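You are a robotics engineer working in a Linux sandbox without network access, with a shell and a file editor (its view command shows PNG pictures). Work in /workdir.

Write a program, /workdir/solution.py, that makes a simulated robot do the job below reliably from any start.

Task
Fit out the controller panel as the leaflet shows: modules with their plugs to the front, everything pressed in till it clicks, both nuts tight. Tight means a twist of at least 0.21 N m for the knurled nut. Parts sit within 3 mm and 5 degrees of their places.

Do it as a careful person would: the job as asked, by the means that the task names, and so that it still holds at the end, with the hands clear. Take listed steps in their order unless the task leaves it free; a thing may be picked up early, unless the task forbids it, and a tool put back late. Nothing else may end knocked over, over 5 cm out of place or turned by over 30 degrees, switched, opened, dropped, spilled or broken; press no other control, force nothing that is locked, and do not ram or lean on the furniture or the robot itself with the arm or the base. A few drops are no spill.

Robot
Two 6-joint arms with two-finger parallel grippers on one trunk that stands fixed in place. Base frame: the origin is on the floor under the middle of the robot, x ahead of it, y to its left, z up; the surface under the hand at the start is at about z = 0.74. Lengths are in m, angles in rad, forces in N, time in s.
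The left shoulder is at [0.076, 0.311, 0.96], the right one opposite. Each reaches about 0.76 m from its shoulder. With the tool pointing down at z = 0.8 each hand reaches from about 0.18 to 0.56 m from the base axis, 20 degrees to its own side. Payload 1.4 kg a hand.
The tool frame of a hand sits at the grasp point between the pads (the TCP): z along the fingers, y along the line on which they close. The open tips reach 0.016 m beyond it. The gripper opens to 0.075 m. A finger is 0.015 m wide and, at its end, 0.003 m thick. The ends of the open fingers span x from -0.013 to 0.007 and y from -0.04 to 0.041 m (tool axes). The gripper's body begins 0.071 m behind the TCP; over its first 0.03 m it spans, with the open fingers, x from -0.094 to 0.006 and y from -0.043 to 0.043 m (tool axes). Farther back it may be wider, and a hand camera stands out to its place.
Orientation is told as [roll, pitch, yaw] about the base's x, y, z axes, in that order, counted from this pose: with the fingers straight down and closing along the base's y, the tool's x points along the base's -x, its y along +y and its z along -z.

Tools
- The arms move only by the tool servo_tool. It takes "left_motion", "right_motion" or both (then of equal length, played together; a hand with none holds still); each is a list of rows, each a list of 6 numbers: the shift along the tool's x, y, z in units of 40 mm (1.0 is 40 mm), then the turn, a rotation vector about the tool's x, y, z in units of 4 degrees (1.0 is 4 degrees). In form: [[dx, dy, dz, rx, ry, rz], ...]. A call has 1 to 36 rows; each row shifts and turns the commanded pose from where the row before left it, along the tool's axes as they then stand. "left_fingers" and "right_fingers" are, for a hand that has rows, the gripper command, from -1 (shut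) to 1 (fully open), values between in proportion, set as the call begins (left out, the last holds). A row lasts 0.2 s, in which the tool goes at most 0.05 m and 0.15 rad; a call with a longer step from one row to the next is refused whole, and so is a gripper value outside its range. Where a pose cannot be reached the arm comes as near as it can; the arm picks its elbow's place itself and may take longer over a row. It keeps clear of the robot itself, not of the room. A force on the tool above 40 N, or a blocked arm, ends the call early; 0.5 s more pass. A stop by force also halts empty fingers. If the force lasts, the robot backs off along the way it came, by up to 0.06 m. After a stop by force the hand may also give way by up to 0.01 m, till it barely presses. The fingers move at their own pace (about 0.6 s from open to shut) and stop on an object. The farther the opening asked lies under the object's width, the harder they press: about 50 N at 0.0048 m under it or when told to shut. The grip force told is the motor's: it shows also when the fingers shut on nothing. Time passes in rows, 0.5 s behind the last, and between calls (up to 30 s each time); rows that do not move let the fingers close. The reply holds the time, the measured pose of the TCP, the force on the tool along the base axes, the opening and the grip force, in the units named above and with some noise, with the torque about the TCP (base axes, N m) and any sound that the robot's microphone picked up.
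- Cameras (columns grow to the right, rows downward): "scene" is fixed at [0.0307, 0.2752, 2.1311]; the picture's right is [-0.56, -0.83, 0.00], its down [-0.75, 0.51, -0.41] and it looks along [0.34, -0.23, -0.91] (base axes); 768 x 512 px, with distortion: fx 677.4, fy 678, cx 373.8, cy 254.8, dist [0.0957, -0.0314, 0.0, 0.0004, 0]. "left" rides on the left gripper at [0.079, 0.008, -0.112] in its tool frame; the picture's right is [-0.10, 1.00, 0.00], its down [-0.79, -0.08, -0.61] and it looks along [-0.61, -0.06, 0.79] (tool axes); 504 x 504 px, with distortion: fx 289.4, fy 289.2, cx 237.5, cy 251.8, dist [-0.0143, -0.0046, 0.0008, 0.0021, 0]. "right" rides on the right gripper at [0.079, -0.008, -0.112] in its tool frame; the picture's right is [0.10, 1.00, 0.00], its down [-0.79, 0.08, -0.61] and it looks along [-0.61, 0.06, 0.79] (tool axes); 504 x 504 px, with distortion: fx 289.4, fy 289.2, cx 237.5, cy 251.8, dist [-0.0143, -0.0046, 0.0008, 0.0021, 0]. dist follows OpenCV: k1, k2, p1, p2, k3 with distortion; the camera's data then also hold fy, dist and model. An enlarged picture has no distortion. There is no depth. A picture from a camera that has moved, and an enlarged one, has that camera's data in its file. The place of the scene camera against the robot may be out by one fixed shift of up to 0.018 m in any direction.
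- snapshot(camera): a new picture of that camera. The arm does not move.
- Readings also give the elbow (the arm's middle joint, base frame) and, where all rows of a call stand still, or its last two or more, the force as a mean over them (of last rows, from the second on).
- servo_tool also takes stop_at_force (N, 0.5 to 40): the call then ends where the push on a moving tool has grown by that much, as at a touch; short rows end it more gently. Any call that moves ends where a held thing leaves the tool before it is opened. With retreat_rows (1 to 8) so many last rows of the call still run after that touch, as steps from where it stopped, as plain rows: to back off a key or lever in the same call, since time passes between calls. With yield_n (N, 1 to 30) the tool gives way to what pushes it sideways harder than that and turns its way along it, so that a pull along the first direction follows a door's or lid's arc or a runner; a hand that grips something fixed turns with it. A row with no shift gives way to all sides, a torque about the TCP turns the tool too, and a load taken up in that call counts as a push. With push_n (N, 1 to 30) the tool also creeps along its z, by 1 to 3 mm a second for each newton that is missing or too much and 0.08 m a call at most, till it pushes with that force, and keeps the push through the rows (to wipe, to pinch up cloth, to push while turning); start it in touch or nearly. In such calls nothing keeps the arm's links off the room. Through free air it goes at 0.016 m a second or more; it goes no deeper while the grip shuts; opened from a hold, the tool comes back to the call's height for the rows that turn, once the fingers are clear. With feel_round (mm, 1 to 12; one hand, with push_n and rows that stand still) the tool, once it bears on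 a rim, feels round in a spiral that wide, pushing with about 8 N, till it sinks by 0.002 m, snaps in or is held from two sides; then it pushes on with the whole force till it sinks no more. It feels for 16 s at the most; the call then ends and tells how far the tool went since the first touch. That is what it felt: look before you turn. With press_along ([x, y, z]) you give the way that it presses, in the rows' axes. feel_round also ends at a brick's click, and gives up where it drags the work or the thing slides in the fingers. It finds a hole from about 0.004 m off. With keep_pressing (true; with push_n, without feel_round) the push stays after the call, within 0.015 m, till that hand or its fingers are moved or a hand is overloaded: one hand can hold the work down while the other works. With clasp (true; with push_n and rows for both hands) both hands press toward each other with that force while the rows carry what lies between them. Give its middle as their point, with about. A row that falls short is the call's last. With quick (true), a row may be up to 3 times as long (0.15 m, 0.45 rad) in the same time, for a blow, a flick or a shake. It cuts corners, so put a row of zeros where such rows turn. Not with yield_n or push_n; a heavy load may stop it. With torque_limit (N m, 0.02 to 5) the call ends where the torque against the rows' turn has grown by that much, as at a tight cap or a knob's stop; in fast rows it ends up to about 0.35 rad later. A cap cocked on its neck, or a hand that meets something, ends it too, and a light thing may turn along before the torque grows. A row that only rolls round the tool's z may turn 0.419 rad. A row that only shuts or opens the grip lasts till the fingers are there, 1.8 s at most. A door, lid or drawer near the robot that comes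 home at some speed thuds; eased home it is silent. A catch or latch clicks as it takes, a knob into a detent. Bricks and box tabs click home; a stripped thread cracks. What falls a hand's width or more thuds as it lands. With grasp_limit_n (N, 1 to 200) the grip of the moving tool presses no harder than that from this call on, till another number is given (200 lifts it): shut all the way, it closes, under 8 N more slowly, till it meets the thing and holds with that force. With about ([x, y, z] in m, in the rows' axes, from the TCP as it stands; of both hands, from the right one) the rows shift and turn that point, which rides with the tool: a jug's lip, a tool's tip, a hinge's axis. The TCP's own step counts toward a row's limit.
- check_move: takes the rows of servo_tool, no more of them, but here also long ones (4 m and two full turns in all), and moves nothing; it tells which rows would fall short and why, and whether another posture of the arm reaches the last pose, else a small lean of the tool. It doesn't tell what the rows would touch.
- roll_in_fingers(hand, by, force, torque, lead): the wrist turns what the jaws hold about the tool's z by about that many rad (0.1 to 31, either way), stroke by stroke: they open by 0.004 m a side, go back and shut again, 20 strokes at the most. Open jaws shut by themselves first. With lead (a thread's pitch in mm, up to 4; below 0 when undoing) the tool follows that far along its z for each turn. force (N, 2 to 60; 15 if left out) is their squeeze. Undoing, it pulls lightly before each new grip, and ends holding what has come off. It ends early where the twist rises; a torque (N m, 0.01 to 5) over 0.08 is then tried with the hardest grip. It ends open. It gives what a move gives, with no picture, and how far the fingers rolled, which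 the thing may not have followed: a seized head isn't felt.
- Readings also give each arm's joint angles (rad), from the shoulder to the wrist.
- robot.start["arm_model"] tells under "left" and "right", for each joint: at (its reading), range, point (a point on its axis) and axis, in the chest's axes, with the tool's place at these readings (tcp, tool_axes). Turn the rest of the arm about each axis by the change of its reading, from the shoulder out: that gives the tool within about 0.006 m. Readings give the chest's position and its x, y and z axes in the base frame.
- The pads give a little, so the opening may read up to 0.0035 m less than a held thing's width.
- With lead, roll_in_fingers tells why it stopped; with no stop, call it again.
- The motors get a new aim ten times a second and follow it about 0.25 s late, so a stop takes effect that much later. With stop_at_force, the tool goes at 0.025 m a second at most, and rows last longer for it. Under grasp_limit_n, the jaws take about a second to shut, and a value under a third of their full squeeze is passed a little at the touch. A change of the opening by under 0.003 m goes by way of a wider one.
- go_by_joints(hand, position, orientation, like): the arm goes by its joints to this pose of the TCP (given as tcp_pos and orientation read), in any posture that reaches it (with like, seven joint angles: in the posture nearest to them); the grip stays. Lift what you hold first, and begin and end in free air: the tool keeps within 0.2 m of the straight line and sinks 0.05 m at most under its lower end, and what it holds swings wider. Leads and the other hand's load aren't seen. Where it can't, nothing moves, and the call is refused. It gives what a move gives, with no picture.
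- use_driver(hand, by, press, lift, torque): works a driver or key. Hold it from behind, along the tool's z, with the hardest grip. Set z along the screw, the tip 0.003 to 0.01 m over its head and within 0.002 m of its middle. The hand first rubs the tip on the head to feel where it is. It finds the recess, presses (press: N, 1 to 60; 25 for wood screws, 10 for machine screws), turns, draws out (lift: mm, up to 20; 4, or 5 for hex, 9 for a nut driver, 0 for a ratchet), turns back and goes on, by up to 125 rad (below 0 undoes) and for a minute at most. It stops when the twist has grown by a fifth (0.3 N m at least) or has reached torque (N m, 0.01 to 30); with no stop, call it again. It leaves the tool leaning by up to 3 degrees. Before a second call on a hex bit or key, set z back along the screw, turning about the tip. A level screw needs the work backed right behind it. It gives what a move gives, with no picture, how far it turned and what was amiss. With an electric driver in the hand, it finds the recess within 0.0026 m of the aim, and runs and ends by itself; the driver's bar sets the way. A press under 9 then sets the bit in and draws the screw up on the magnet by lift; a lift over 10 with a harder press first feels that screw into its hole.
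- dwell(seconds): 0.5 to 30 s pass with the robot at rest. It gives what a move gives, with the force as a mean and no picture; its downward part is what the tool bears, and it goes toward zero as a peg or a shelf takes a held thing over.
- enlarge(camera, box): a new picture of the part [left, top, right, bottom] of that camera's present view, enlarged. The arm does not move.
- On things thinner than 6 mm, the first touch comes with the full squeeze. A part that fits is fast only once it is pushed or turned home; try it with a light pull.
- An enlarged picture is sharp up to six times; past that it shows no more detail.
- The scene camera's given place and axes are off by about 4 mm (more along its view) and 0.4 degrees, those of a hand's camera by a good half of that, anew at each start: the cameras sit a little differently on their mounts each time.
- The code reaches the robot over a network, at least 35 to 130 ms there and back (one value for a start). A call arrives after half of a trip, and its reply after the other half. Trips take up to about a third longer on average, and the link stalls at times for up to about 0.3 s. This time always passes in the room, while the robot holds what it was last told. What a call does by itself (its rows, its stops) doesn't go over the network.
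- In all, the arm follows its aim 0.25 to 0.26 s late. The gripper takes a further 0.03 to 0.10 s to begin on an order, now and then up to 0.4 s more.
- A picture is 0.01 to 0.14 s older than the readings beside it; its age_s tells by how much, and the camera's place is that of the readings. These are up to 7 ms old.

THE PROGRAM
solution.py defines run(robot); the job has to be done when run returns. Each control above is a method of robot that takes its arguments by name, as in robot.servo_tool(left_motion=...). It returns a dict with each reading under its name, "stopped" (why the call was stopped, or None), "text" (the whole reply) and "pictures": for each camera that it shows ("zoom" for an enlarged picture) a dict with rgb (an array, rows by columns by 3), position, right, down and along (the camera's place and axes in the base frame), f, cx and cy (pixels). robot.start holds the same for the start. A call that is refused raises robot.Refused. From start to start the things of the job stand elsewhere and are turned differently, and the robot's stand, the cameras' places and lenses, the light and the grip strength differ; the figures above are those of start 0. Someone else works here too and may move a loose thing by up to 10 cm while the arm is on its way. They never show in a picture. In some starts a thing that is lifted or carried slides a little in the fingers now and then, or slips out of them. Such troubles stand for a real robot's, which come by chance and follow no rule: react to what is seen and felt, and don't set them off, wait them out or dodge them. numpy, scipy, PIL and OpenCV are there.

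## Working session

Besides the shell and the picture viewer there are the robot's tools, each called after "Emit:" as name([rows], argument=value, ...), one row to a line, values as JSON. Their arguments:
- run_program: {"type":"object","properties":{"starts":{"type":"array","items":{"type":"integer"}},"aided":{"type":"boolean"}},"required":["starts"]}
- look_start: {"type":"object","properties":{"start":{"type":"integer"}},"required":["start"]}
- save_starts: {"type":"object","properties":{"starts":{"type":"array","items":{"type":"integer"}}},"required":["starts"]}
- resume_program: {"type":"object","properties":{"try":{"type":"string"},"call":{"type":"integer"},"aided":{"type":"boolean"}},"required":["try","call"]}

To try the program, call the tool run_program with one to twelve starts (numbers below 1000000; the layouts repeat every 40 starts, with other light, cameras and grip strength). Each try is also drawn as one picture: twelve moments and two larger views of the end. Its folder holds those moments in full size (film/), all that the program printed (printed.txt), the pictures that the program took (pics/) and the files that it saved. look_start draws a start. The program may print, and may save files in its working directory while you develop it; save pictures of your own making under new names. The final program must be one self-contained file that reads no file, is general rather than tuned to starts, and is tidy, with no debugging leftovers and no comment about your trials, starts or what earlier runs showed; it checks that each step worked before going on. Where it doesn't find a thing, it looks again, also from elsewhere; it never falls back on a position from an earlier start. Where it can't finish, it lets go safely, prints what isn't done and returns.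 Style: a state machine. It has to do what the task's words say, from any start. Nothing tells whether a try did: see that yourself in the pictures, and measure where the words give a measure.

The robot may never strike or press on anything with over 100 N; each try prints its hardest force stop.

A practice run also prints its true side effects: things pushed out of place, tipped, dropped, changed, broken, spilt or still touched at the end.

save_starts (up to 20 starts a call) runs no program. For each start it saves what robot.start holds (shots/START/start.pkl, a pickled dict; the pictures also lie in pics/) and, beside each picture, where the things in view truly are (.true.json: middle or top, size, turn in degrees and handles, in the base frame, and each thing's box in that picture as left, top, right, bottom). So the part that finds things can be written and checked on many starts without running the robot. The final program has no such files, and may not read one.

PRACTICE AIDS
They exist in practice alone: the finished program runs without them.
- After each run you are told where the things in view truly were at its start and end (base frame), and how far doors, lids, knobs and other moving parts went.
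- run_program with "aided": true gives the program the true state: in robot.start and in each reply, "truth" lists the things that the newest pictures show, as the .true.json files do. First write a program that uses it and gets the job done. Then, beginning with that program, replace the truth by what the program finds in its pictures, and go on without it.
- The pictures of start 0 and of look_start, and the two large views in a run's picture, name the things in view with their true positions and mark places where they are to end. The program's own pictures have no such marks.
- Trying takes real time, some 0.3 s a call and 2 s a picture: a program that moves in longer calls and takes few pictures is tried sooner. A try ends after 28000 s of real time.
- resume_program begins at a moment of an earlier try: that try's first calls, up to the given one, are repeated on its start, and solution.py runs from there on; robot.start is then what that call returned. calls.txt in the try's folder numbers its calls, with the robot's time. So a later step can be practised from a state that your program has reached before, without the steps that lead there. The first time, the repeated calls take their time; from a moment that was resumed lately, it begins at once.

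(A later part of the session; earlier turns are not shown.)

```bash
cd /workdir && cat src/h_job.py
```

```text
# ---------------------------------------------------------------- the job

FOUND, SURE = 0.56, 0.78
CLICK_FORCES = (16, 20, 24)
TOP_GRIP = 6.5
TIGHT, TWIST_DOUBT = 0.21, 0.2
PATIENCE = {"survey": 4, "find": 10, "land": 120, "adjust": 120, "push": 80, "screw": 80}


class Job:
    """The state machine. Each state is a method that does one step, checks it and gives the next state."""

    def __init__(self, robot):
        self.robot = robot
        self.panel = Thing("panel", panel_shape())
        self.parts = parts_list(self.panel)
        self.waiting = list(self.parts)
        self.done = []
        self.fixtures = [Thing("plug rack", rack_shape(192, 9)), Thing("fuse rack", rack_shape(114, 14)),
                         Thing("rest", rest_shape())]
        self.things = [self.panel] + self.fixtures + self.waiting
        self.hands = [Hand(robot, side, self.things) for side in HANDS]
        self.scene_fix = np.eye(4)
        self.ghosts = []
        self.hunches = {}
        self.failures = []
        self.tugs = []
        self.tries = collections.Counter()
        self.part = self.hand = self.planner = self.move = self.origin = None
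        self.descent = self.miss = self.tug = self.strokes = self.heights = None
        self.inspected = False
        self.misses = 0

    def run(self):
        state = self.survey
        while state is not None:
            self.tries[state.__name__] += 1
            if self.tries[state.__name__] > PATIENCE.get(state.__name__, 24):
                state = self.finish
            try:
                state = state()
            except (Trouble, self.robot.Refused) as trouble:
                print(f"{state.__name__}: {trouble}")
                state = None if state == self.finish else self.recover

    # ------------------------------------------------------------ looking

    def scene_view(self):
        """The scene camera's view of the work area, sharpened by enlarged pictures, with both arms out of the way."""
        for hand in self.hands:
            hand.park()
        whole = Picture(self.robot.snapshot(camera="scene")["pictures"]["scene"])
        pixels = whole.project([(x, y, TABLE_Z + 0.02) for x in (0.31, 0.83) for y in (-0.48, 0.48)])
        low, high = pixels.min(0).clip(0, whole.size), pixels.max(0).clip(0, whole.size)
        size = whole.size * whole.focal[0] * 0.75 * MM / np.linalg.norm(whole.eye - (0.57, 0, TABLE_Z))
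        counts = np.ceil((high - low) / (0.9 * size)).astype(int)
        pictures = [whole]
        for corner in itertools.product(*map(np.linspace, low, high - size, counts)):
            reply = self.robot.enlarge(camera="scene", box=[int(v) for v in np.r_[corner, corner + size]])
            pictures.append(Picture(reply["pictures"]["zoom"]))
        for picture in pictures:
            picture.pose = self.scene_fix @ picture.pose
        return Overview(pictures, np.inf)

    def search_for(self, things, view, doubt, ghosts=()):
        """Searches a view for the things and notes those that it shows. The larger and the brighter ones come first;
        a fuse or plug that fits only poorly waits till the other of its colour has taken its place."""
        order = ["module", "rack", "bar", "relay", "fuse", "plug", "nut", "rest"]
        old = {thing: thing.pose for thing in things}
        for thing in things:
            thing.pose = None
        queue = sorted(things, key=lambda thing: (order.index(thing.name.split()[-1]), "white" not in thing.name))
        for number, thing in enumerate(queue):
            known = [other for other in self.things if other.pose is not None] + list(ghosts)
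            lost = bool(self.tries["find"] or self.misses > 1) and thing.name == self.part.name
            fit = search(view, thing, known, lost)
            least = FOUND - 0.04 * min(self.tries["find"], 3) * (old[thing] is None) if thing.loose else 0.35
            may_wait = thing.loose and thing.kind in (FUSE, PLUG) and thing.colour in ("yellow", "red")
            if may_wait and least < fit.score < SURE and number < len(things):
                queue.append(thing)
            elif fit.score > least:
                thing.lies(fit.pose, fit.doubt + doubt)
            elif fit.score > 0.35:
                self.hunches[thing] = fit.pose[:2, 3]
        for kind in (MODULE, PLUG):
            self.tell_grey_from_white([part for part in self.waiting if part in things and part.pose is not None
                                       and part.kind is kind and part.colour in ("grey", "white")], view)
        for thing, pose in old.items():
            if thing.pose is None and pose is not None and not any(
                    other.pose is not None and other.loose and np.linalg.norm(other.pose[:3, 3] - pose[:3, 3]) < 15 * MM
                    for other in self.things):
                thing.pose = pose

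    @staticmethod
    def tell_grey_from_white(pair, view):
        if len(pair) == 2:
            grey, white = (view.lightness(part.shape, part.pose) for part in pair)
            if grey > 1.1 * white > 20:
                pair[0].pose, pair[1].pose = pair[1].pose, pair[0].pose

    def search_by_hand(self, hand, point):
        """Looks down on a point of the table with a hand's camera and searches there for what is missing."""
        self.use(hand)
        picture = hand.look_at(np.asarray(point))
        hand.sight(self.panel, picture)
        picture.pose = hand.pose @ hand.mount
        missing = [thing for thing in self.things if thing.pose is None]
        self.search_for(missing, Overview([picture]), doubt_of((6, 6, 1), (0.5, 0.5, 2)))
        return picture

    def use(self, hand):
        self.hand = hand
        for other in self.hands:
            if other is not hand:
                other.park()

    def survey(self):
        """Finds the panel, and by it how the scene camera truly stands, and then all other things."""
        view = self.scene_view()
        fit = search(view, self.panel, [])
        if fit.score < 0.45:
            return self.survey_by_hand
        seen = fit_pose([view], self.panel.shape, fit.pose, doubt_of((10, 10, 12), (0.5, 0.5, 1)), (), (7, 4, 3, 3)).pose
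        self.panel.lies(frame((*seen[:2, 3], TABLE_Z)) @ yawed(yaw_of(seen)), doubt_of(0.15, 0.07))
        self.scene_fix = self.panel.pose @ inv(seen)
        view.pose = self.scene_fix @ view.pose
        for things in (self.things[1:], [part for part in self.waiting if part.kind is BAR]):
            self.search_for(things, view, doubt_of((2.5, 2.5, 0.3), (0.3, 0.3, 2)))
        return self.calibrate

    def survey_by_hand(self):
        """Looks for the panel with the hands' cameras, where the scene camera doesn't show it."""
        for hand, y in itertools.product(self.hands, (0.05, 0.25)):
            self.use(hand)
            fit = search(Overview([hand.look_at(np.array([0.55, y * hand.way]))]), self.panel, [])
            if fit.score > 0.4:
                self.panel.lies(frame((*fit.pose[:2, 3], TABLE_Z)) @ yawed(yaw_of(fit.pose)), doubt_of(0.15, 0.07))
                return self.calibrate
        return self.finish

    def calibrate(self):
        """Lets each hand learn how its camera sits and how far its arm is out, by looking at the panel."""
        for hand in self.hands:
            self.use(hand)
            hand.calibrate()
            seen = 0
            for x, y, z, lean in ((-105, 100, 190, 10), (-25, 30, 140, 35)):
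                hand.travel(self.panel.pose @ shift(x, y * hand.way, z) @ leaning(0, lean * DEG), FULL_OPENING, 3)
                seen += hand.sight(self.panel, hand.picture())
            if not seen:
                return self.survey
        return self.tour

    def find(self):
        """Looks for all waiting parts anew with the scene camera; every other time, not where that was in vain."""
        ghosts = self.ghosts if self.tries["find"] % 2 else ()
        self.search_for(list(self.waiting), self.scene_view(), doubt_of((3, 3, 0.3), (0.3, 0.3, 2)), ghosts)
        return self.tour

    def tour(self):
        """Goes over the table with the hands' cameras while a part is missing; first to where it seemed to show."""
        for part in self.waiting:
            spot = self.hunches.pop(part, None)
            if part.pose is None and spot is not None:
                self.search_by_hand(self.hands[int(spot[1] < 0)], spot)
        spots = [(0.52, 0.32), (0.68, 0.3), (0.55, 0.03), (0.36, 0.12), (0.36, 0.42)]
        aside = turned_about(UP, 2.4 * self.tries["tour"], np.array([0.03, 0, 0]))[:2]
        for (x, y), hand in itertools.product(spots, self.hands):
            if all(part.pose is not None for part in self.waiting):
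                break
            self.search_by_hand(hand, (x, y * hand.way) + aside)
        return self.choose

    def look_around(self):
        """Looks for the part around the spot where it was last known to be, on the table and up on the panel."""
        hand, part = self.hand, self.part
        last, part.pose = part.pose, None
        self.misses += 1
        picture = self.search_by_hand(hand, last[:2, 3])
        if part.pose is None or np.linalg.norm(last[:2, 3] - part.goal[:2, 3]) < 25 * MM:
            fit = hand.find(part, picture, last, doubt_of(5, 5), last[:3, 3])
            if fit.score > PLAIN:
                part.lies(fit.pose, fit.doubt + doubt_of(2, 1))
        return self.shun(last) if part.pose is None or self.misses % 4 == 0 else self.choose

    def shun(self, pose):
        """Notes that the part wasn't to be had at a pose, so that it is sought elsewhere first."""
        self.ghosts = self.ghosts[-3:] + [Thing("ghost", self.part.shape, True).lies(pose)]
        self.part.pose = None
        return self.find

    # ------------------------------------------------------------ choosing

    def choose(self):
        """Takes up the next part in the leaflet's order; of two like parts, the one that is easier to get."""
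        if any(hand.popped for hand in self.hands):
            return self.inspect
        if not self.waiting:
            return self.finish
        if self.waiting[0].kind is BAR and not self.inspected:
            return self.inspect
        self.part = part = self.waiting[0]
        twin = next((other for other in self.waiting[1:] if other.name == part.name and other.pose is not None), None)
        if twin is not None:
            efforts = []
            for _ in range(2):
                efforts.append(self.effort(part))
                self.swap(part, twin)
            if efforts[1] < efforts[0] or part.pose is None:
                self.swap(part, twin)
        return self.find if part.pose is None else self.way_home() or self.plan

    def effort(self, part):
        if part.pose is not None and np.linalg.norm(part.pose[:2, 3] - part.goal[:2, 3]) < 10 * MM:
            return 0.0
        move = None if part.pose is None else self.plan_for(part).next_move()
        return np.inf if move is None else move.cost

    def way_home(self):
        """The state that brings the part home if it already stands in its place."""
        if self.part.started and self.tries["press"] < 6:
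            return self.reach_nut if self.part.kind is NUT else self.press
        return None

    @staticmethod
    def swap(part, twin):
        part.pose, part.doubt, twin.pose, twin.doubt = twin.pose, twin.doubt, part.pose, part.doubt

    def plan_for(self, part, things=None):
        return Planner(self.hands, part, self.things if things is None else things, self.failures)

    def plan(self):
        """Finds a move for the next part. Where that is awkward, the bar is pulled nearer or room is made first."""
        self.part = part = self.waiting[0]
        self.planner = self.plan_for(part)
        self.move = move = self.planner.next_move()
        in_vain = [tug for tug in self.tugs if np.linalg.norm(gap(tug.origin, part.pose)[:3]) < 12 * MM
                   and abs(tilt_of(tug.origin) - tilt_of(part.pose)) < ASLANT]
        if part.kind is BAR and (move is None or self.hard_to_grip(move) and len(in_vain) < 2 and len(self.tugs) < 8):
            self.tug = Drag(self.hands, part, self.things, in_vain)
            if np.isfinite(self.tug.cost):
                return self.drag
        if move is None or move.cost > AWKWARD and self.tries["set_down"] < 3:
            self.make_room(np.inf if move is None else move.cost)
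        return self.shun(part.pose) if self.move is None else self.approach

    def hard_to_grip(self, move):
        """Whether the bar doesn't lie flat, or the fingers would have to turn it far where they have little hold."""
        bar = self.part
        return tilt_of(bar.pose) > ASLANT or move.skew > 20 * DEG and (bar.on_table or len(self.failures) > 2)

    def make_room(self, cost):
        """Where a much easier move is barred by loose parts, plans to take the worst of these out of the way."""
        easy = self.plan_for(self.part, [thing for thing in self.things if not thing.loose]).next_move()
        if easy is None or easy.cost > cost - 2.5:
            return
        least = self.plan_for(self.part, []).hindrance(easy)
        harms = {other: self.plan_for(self.part, [other]).hindrance(easy) - least
                 for other in self.waiting[1:] if other.pose is not None}
        for other in sorted((other for other in harms if harms[other] > 0.8), key=harms.get, reverse=True):
            planner = self.plan_for(other)
            move = planner.move_aside()
            if move is not None and move.cost < cost + 3:
                self.part, self.planner, self.move = other, planner, move
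                return

    def drag(self):
        """Pulls the bar nearer or pushes it over."""
        hand, part, tug = self.tug.hand, self.part, self.tug
        self.use(hand)
        hand.travel(tug.start(32), 0)
        self.origin = part.pose
        for height in (12, 2 * tug.hooked):
            if not hand.sight_closely(part, hand.picture()):
                return self.look_around
            if self.has_moved(10, 8):
                return self.plan
            hand.glide([tug.start(height)], 0.25)
        self.tugs.append(tug)
        tug.run()
        hand.lift(35)
        self.failures.clear()
        self.misses = 0
        return self.look_around

    # ------------------------------------------------------------ picking up

    def above(self, height):
        """The tool's pose for the planned grip, raised till the fingertips are so many mm over the part."""
        part = self.part
        pose = part.footing @ self.move.entry
        up = UP if part.kind is BAR else part.footing[:3, :3] @ upward_axis(part.footing)
        top = (apply(part.pose, part.shape.corners) @ up).max()
        return frame(up * (top + height * MM - (apply(pose, PAD * MM) @ up).min())) @ pose

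    def approach(self):
        """Goes over the part and makes sure that it is still there."""
        hand, part, move = self.move.hand, self.part, self.move
< truncated lines 301-419 >
        """Lands the part lightly on its socket and looks whether it is in, or near enough to be pushed in."""
        kind, descent = self.part.kind, self.descent
        descent.run()
        pose = self.hand.load_in_place()
        if pose is None:
            return self.back_off
        self.miss = gap(self.over_seat(0), pose)
        if np.linalg.norm(self.miss[:2]) > 12 * MM or self.miss[2] > 10 * MM:
            return self.back_off
        if kind is NUT and self.sunk(self.miss) > 5:
            return self.push
        if kind is NUT:
            # It rests on the stud, so what height it seems to have is an error along the line of sight.
            sight = pose[:3, 3] - (self.hand.pose @ self.hand.mount)[:3, 3]
            self.miss[:2] -= sight[:2] / min(sight[2], -np.linalg.norm(sight[:2])) * np.clip(self.miss[2], -2 * MM, MM)
            return self.adjust
        aside = np.abs(self.miss[:2] - descent.spot).max() / MM + abs(self.miss[5]) * BAR_HOLE * (kind is BAR)
        return self.push if self.sunk(self.miss) > 1.5 or aside < 1.5 + 0.1 * descent.runs else self.adjust

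    def adjust(self):
        if self.descent.runs >= (12 if self.part.kind is NUT else 8):
            return self.back_off
        self.descent.take_out(self.miss)
        return self.land

    def back_off(self):
        """Lifts the part off to begin again, every other time with a new grip."""
        self.hand.relax()
        self.hand.lift(25)
        return self.hover if self.tries["back_off"] % 2 else self.set_down

    def push(self):
        """Pushes the part in, harder and with a wiggle if need be. One that came in aslant only goes partway."""
        hand, kind, descent = self.hand, self.part.kind, self.descent
        aslant = tilt_of(self.move.target) > 1 * DEG
        if kind is BAR:
            forces, depth, enough, least = (6, 7), kind.touch, 14, 9
        elif kind is NUT:
            forces, depth, enough, least = (5, 5), kind.touch - kind.catch, 7.5, 5.5
        elif aslant:
            forces, depth, enough, least = (7, 8), kind.touch - kind.catch, 3, 2.5
        else:
            forces, depth, enough, least = CLICK_FORCES, kind.touch, np.inf, min(3.5, kind.touch - kind.catch - 0.3)
        aside = self.miss[:2] - descent.spot
        sunk, righting = self.sunk(self.miss), np.zeros(2)
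        for i, force in enumerate(forces):
            if sunk > 1.5:
                step, steer = np.r_[righting, (2 - depth) * MM], (0, 0)
            else:
                step, steer = np.zeros(3), -2 * aside / max(np.linalg.norm(aside), 1 * MM)
            descent.press(force, step, steer, 1.5 * (i > 0), 0.15 * (i > 0 and kind is BAR))
            if hand.heard("snap"):
                return self.let_go
            pose = hand.load_in_place()
            miss = self.miss if pose is None else gap(self.over_seat(0), pose)
            if np.linalg.norm(miss[:2]) > 8 * MM:
                return self.back_off
            sunk = sunk if pose is None else self.sunk(miss)
            if kind is MODULE and pose is not None and not aslant:
                righting = np.clip(2 * gap_at(pose, self.over_seat(0), hand.pose[:3, 3])[:2], -6 * MM, 6 * MM)
            if sunk > enough or i > 0 and sunk < least:
                break
        if sunk < least:
            return self.adjust
        return self.regrip if aslant else self.let_go

    def regrip(self):
        """Takes the module that stands aslant in its bay by its very top, where the fingers clear its neighbour."""
        hand, part = self.hand, self.part
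        hand.relax()
        part.lies(hand.pose @ hand.hold, doubt_of(2, 2))
        goal = hand.pose
        hand.release(5)
        for look in range(4):
            excess, goal_excess = ((part.kind.height - TOP_GRIP) * MM - apply(inv(part.pose) @ pose, PAD * MM)[:, 2].min()
                                   for pose in (hand.pose, goal))
            if look and abs(excess) < 1.2 * MM:
                break
            hand.glide([frame(part.pose[:3, 2] * goal_excess) @ goal], 0.2)
            picture = hand.close_up(part, part.pose)
            fit = hand.find(part, picture, part.pose, doubt_of(2, 2), hand.pose[:3, 3])
            part.pose = fit.pose if fit.score > SEEN else part.pose
        hand.send(hand.aim, 0, still=2)
        if abs(hand.opening - self.move.width + 1) > 3:
            hand.grip(self.move.width + 5)
            hand.lift(25)
            return self.check
        hand.load, hand.hold = part, inv(hand.pose) @ part.pose
        picture = hand.close_up(part, part.pose, part.goal)
        hand.sight(self.panel, picture, part.goal[:3, 3])
        hand.sight_load(picture, 2, 2)
        self.move.target = part.goal
        self.miss = gap(self.over_seat(0), hand.pose @ hand.hold)
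        self.descent = Descent(hand, self.over_seat(0) @ inv(hand.hold), self.over_seat(0)[:3, 3])
        return self.push

    def let_go(self):
        """Opens the fingers and lifts them off; beside a module's neighbour, no wider than need be."""
        hand, part = self.hand, self.part
        hand.relax()
        part.lies(hand.pose @ hand.hold, doubt_of(2, 2))
        if part.kind is MODULE:
            hand.release(3.5, -part.goal[:3, 1] * MM)
        else:
            hand.release(5)
        hand.lift(32)
        return self.reach_nut if part.kind is NUT else self.check

    def check(self):
        """Looks whether the part sits in its place, and whether it has clicked."""
        hand, part = self.hand, self.part
        seat = part.nearest_seat(part.pose)
        picture = hand.close_up(part, seat, raised(seat, 10 * MM))
        hand.sight(self.panel, picture, seat[:3, 3])
        clicked = hand.heard("snap")
        part.clicked |= clicked
        shares = (0,) if clicked else (0, 0.5, 1) if part.kind is BAR else (0.8,)
        fit = max((hand.find(part, picture, between(seat, part.pose, share), doubt_of((1, 1, 3), 2), seat[:3, 3])
                   for share in shares), key=lambda fit: fit.score)
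        if fit.score < (PLAIN if part.kind is BAR else SEEN):
            return self.fitted if clicked else self.look_around
        part.pose = fit.pose
        off = part.off_seat(fit.pose)
        if not part.started:
            return self.fitted if clicked and off[2] < 4.5 * MM else self.plan
        level = tilt_of(fit.pose) < (1.5 if part.kind is BAR else 3) * DEG or self.tries["press"] >= 3
        if clicked or off[2] < 1.5 * MM and level and (part.clicked or part.kind is BAR):
            return self.fitted
        return self.way_home() or self.plan

    def press(self):
        """Presses a part home that stands in its place. The fingertips stand apart on it, so that it can't rock."""
        part = self.part
        length, width, _ = np.ptp(part.shape.solids[0][2], axis=0) / MM
        opening = max(width - 11, 0)
        spot = np.array([np.clip(70 * part.pose[2, 0], -length / 5, length / 5), 0, part.kind.height]) * MM
        top = apply(part.pose, spot)
        righting = (apply(part.nearest_seat(part.pose), spot) - top) * (1, 1, 0)
        tools = [leaning(yaw_of(self.panel.pose) + yaw * DEG, lean * DEG)
                 for yaw in range(-30, 31, 15) for lean in range(10, 61, 5)]
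        poses = np.array([frame(top) @ shift(*-apply(tool, FINGER_TIP)) @ tool for tool in tools])
        terrain = Terrain([thing for thing in self.things if thing is not part])
        costs = [strain(hand, raised(poses, 2 * MM), opening, terrain) + (hand is not self.hand)
                 + 3 * poses[:, 2, 2] + np.abs(poses[:, 0, 1]) for hand in self.hands]
        if not np.isfinite(costs).any():
            return self.plan
        side, best = np.unravel_index(np.argmin(costs), np.shape(costs))
        hand = self.hands[side]
        self.use(hand)
        hand.travel(raised(poses[best], 16 * MM), opening)
        hand.sight(self.panel, hand.picture(), top)
        descent = Descent(hand, poses[best], top)
        hand.sounds.clear()
        descent.run()
        for i, force in enumerate((8, 8) if part.kind is BAR else CLICK_FORCES[:2]):
            if not hand.heard("snap"):
                descent.press(force, 0.6 * righting, wiggle=1.5 * i)
        hand.relax()
        hand.glide([raised(hand.pose, 20 * MM)], 0.4, 40)
        return self.check

    # ------------------------------------------------------------ the nuts

    def measure_nut(self):
        """How many mm the nut stands over its seat; None where it isn't seen on its stud."""
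        hand, part = self.hand, self.part
        picture = hand.close_up(part, part.pose, part.goal)
        hand.sight(self.panel, picture, part.pose[:3, 3])
        fit = hand.find(part, picture, part.pose, doubt_of((0.7, 0.7, 2.5), 1), part.pose[:3, 3])
        if fit.score < 0.8 * SEEN:
            return None
        part.pose = raised(part.goal, fit.pose[2, 3] - part.goal[2, 3])
        return (part.pose[2, 3] - part.goal[2, 3]) / MM

    def reach_nut(self):
        """Brings the open fingers around the nut on its stud."""
        part = self.part
        part.lies(raised(part.goal, np.clip(part.pose[2, 3] - part.goal[2, 3], 0, NUT.catch * MM)), doubt_of(2, 2))
        self.strokes = Strokes(self.hands, part, Terrain([thing for thing in self.things if thing is not part]))
        self.use(self.strokes.hand)
        self.hand.travel(self.strokes.start(NUT.catch + 22), Strokes.OPENING)
        height = self.measure_nut()
        if height is None:
            return self.look_around
        self.hand.glide([self.strokes.start(height + 6)], 0.3)
        self.hand.sight(self.panel, self.hand.close_up(part, part.pose), part.pose[:3, 3])
        self.hand.glide([self.strokes.start(height)], 0.2)
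        self.heights = [height]
        return self.tighten if height < 1.5 and self.tries["screw"] > 8 else self.screw

    def screw(self):
        """Gives the nut a stroke and watches it sink."""
        heights = self.heights
        self.strokes.line_up(heights[-1])
        self.strokes.turn(heights[-1])
        self.strokes.go_back(heights[-1])
        height = self.measure_nut()
        if height is None:
            self.hand.lift(30)
            return self.reach_nut
        heights.append(height)
        return self.tighten if len(heights) > 2 and heights[-3] - height < 0.4 and height < 1.5 else self.screw

    def tighten(self):
        """Twists the nut tight; screws on where it turns out not to be down yet."""
        height = self.heights[-1]
        self.strokes.line_up(height)
        twist = self.strokes.tighten()
        if twist < max(Strokes.FIRM - 0.05 * (self.tries["tighten"] - 1), TIGHT + TWIST_DOUBT):
            self.strokes.go_back(height)
            return self.screw
        print(f"A nut stands a twist that reads {twist:.2f} N m.")
        self.hand.grip(Strokes.OPENING)
        self.hand.lift(40)
        return self.fitted

    def fitted(self):
        """Counts the part as one with the panel from now on."""
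        self.done.append(self.part)
        self.assemble(self.done)
        self.waiting.remove(self.part)
        self.things.remove(self.part)
        for notes in (self.tries, self.failures, self.ghosts):
            notes.clear()
        return self.choose

    def assemble(self, parts):
        self.panel.shape = functools.reduce(lambda shape, part: shape.joined(part.shape, part.seat), parts,
                                            panel_shape())

    def inspect(self):
        """Looks over the parts that have clicked in, and puts those that have come loose back on the list."""
        self.inspected = not any(part.kind.foot for part in self.waiting)
        plugged = [part.colour for part in self.done if part.kind is PLUG]
        bare = [part for part in self.done if not (part.kind is MODULE and part.colour in plugged)]
        for row in filter(None, ([part for part in bare if part.kind is kind] for kind in (MODULE, PLUG, RELAY, FUSE))):
            aside = np.mean([part.seat[1, 3] for part in row]) / MM
            hand = self.hands[0 if aside > -10 else 1]
            self.use(hand)
            hand.travel(self.panel.pose @ shift(-90, aside, 135) @ leaning(0, 20 * DEG), FULL_OPENING, 3)
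            hand.sight(self.panel, hand.picture())
            for part in row:
                self.assemble([other for other in self.done if other is not part])
                if not self.still_home(part):
                    self.done.remove(part)
                    self.things.append(part)
                    self.waiting = sorted(self.waiting + [part], key=self.parts.index)
                self.assemble(self.done)
        for hand in self.hands:
            hand.popped = False
        return self.choose

    def still_home(self, part):
        """Whether a part is still pressed in; if not, notes where it is."""
        hand, seat = self.hand, part.goal
        picture = hand.close_up(part, seat, raised(seat, 10 * MM))
        hand.sight(self.panel, picture, seat[:3, 3])
        fit = hand.find(part, picture, raised(seat, 1.5 * MM), doubt_of((0.7, 0.7, 3), 1.5), seat[:3, 3])
        part.lies(fit.pose if fit.score > SEEN else None, doubt_of(2, 2))
        sits_well = part.off_seat(fit.pose)[2] < 2.6 * MM and tilt_of(fit.pose) < 4 * DEG
        return fit.count < 30 or fit.score > 0.3 and (fit.score < SEEN or sits_well)

    # ------------------------------------------------------------ trouble and the end

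    def recover(self):
        """After a move was cut short or the load was lost: backs off upward and carries on from there."""
        hand = self.hand
        if hand is None or self.panel.pose is None:
            return self.survey
        if hand.load and hand.heard("snap"):
            return self.let_go
        opening = None if hand.load else min(hand.opening + 8, FULL_OPENING)
        if hand.overstretched:
            hand.fold_back()
        hand.send(hand.q + hand.lag[:, 0], opening, grasp_limit_n=200)
        hand.glide([hand.aloft(raised(hand.pose, 20 * MM))], 0.5)
        if hand.load:
            return self.carry if self.tries["recover"] % 4 else self.set_down
        lying = self.part in self.waiting and self.part.pose is not None and not self.part.started
        return self.look_around if lying else self.choose

    def finish(self):
        """Tells what isn't done, puts down what a hand still holds and takes both hands away."""
        if self.waiting:
            print("Not done:", ", ".join(part.name for part in self.waiting))
        else:
            print("The panel is fitted out.")
        with contextlib.suppress(Trouble, self.robot.Refused):
            if self.hand is not None and self.hand.load:
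                self.set_down()
        for hand, _ in itertools.product(self.hands, range(3)):
            with contextlib.suppress(Trouble, self.robot.Refused):
                if not hand.parked:
                    hand.release(8)
                    hand.park()


def run(robot):
    Job(robot).run()
```

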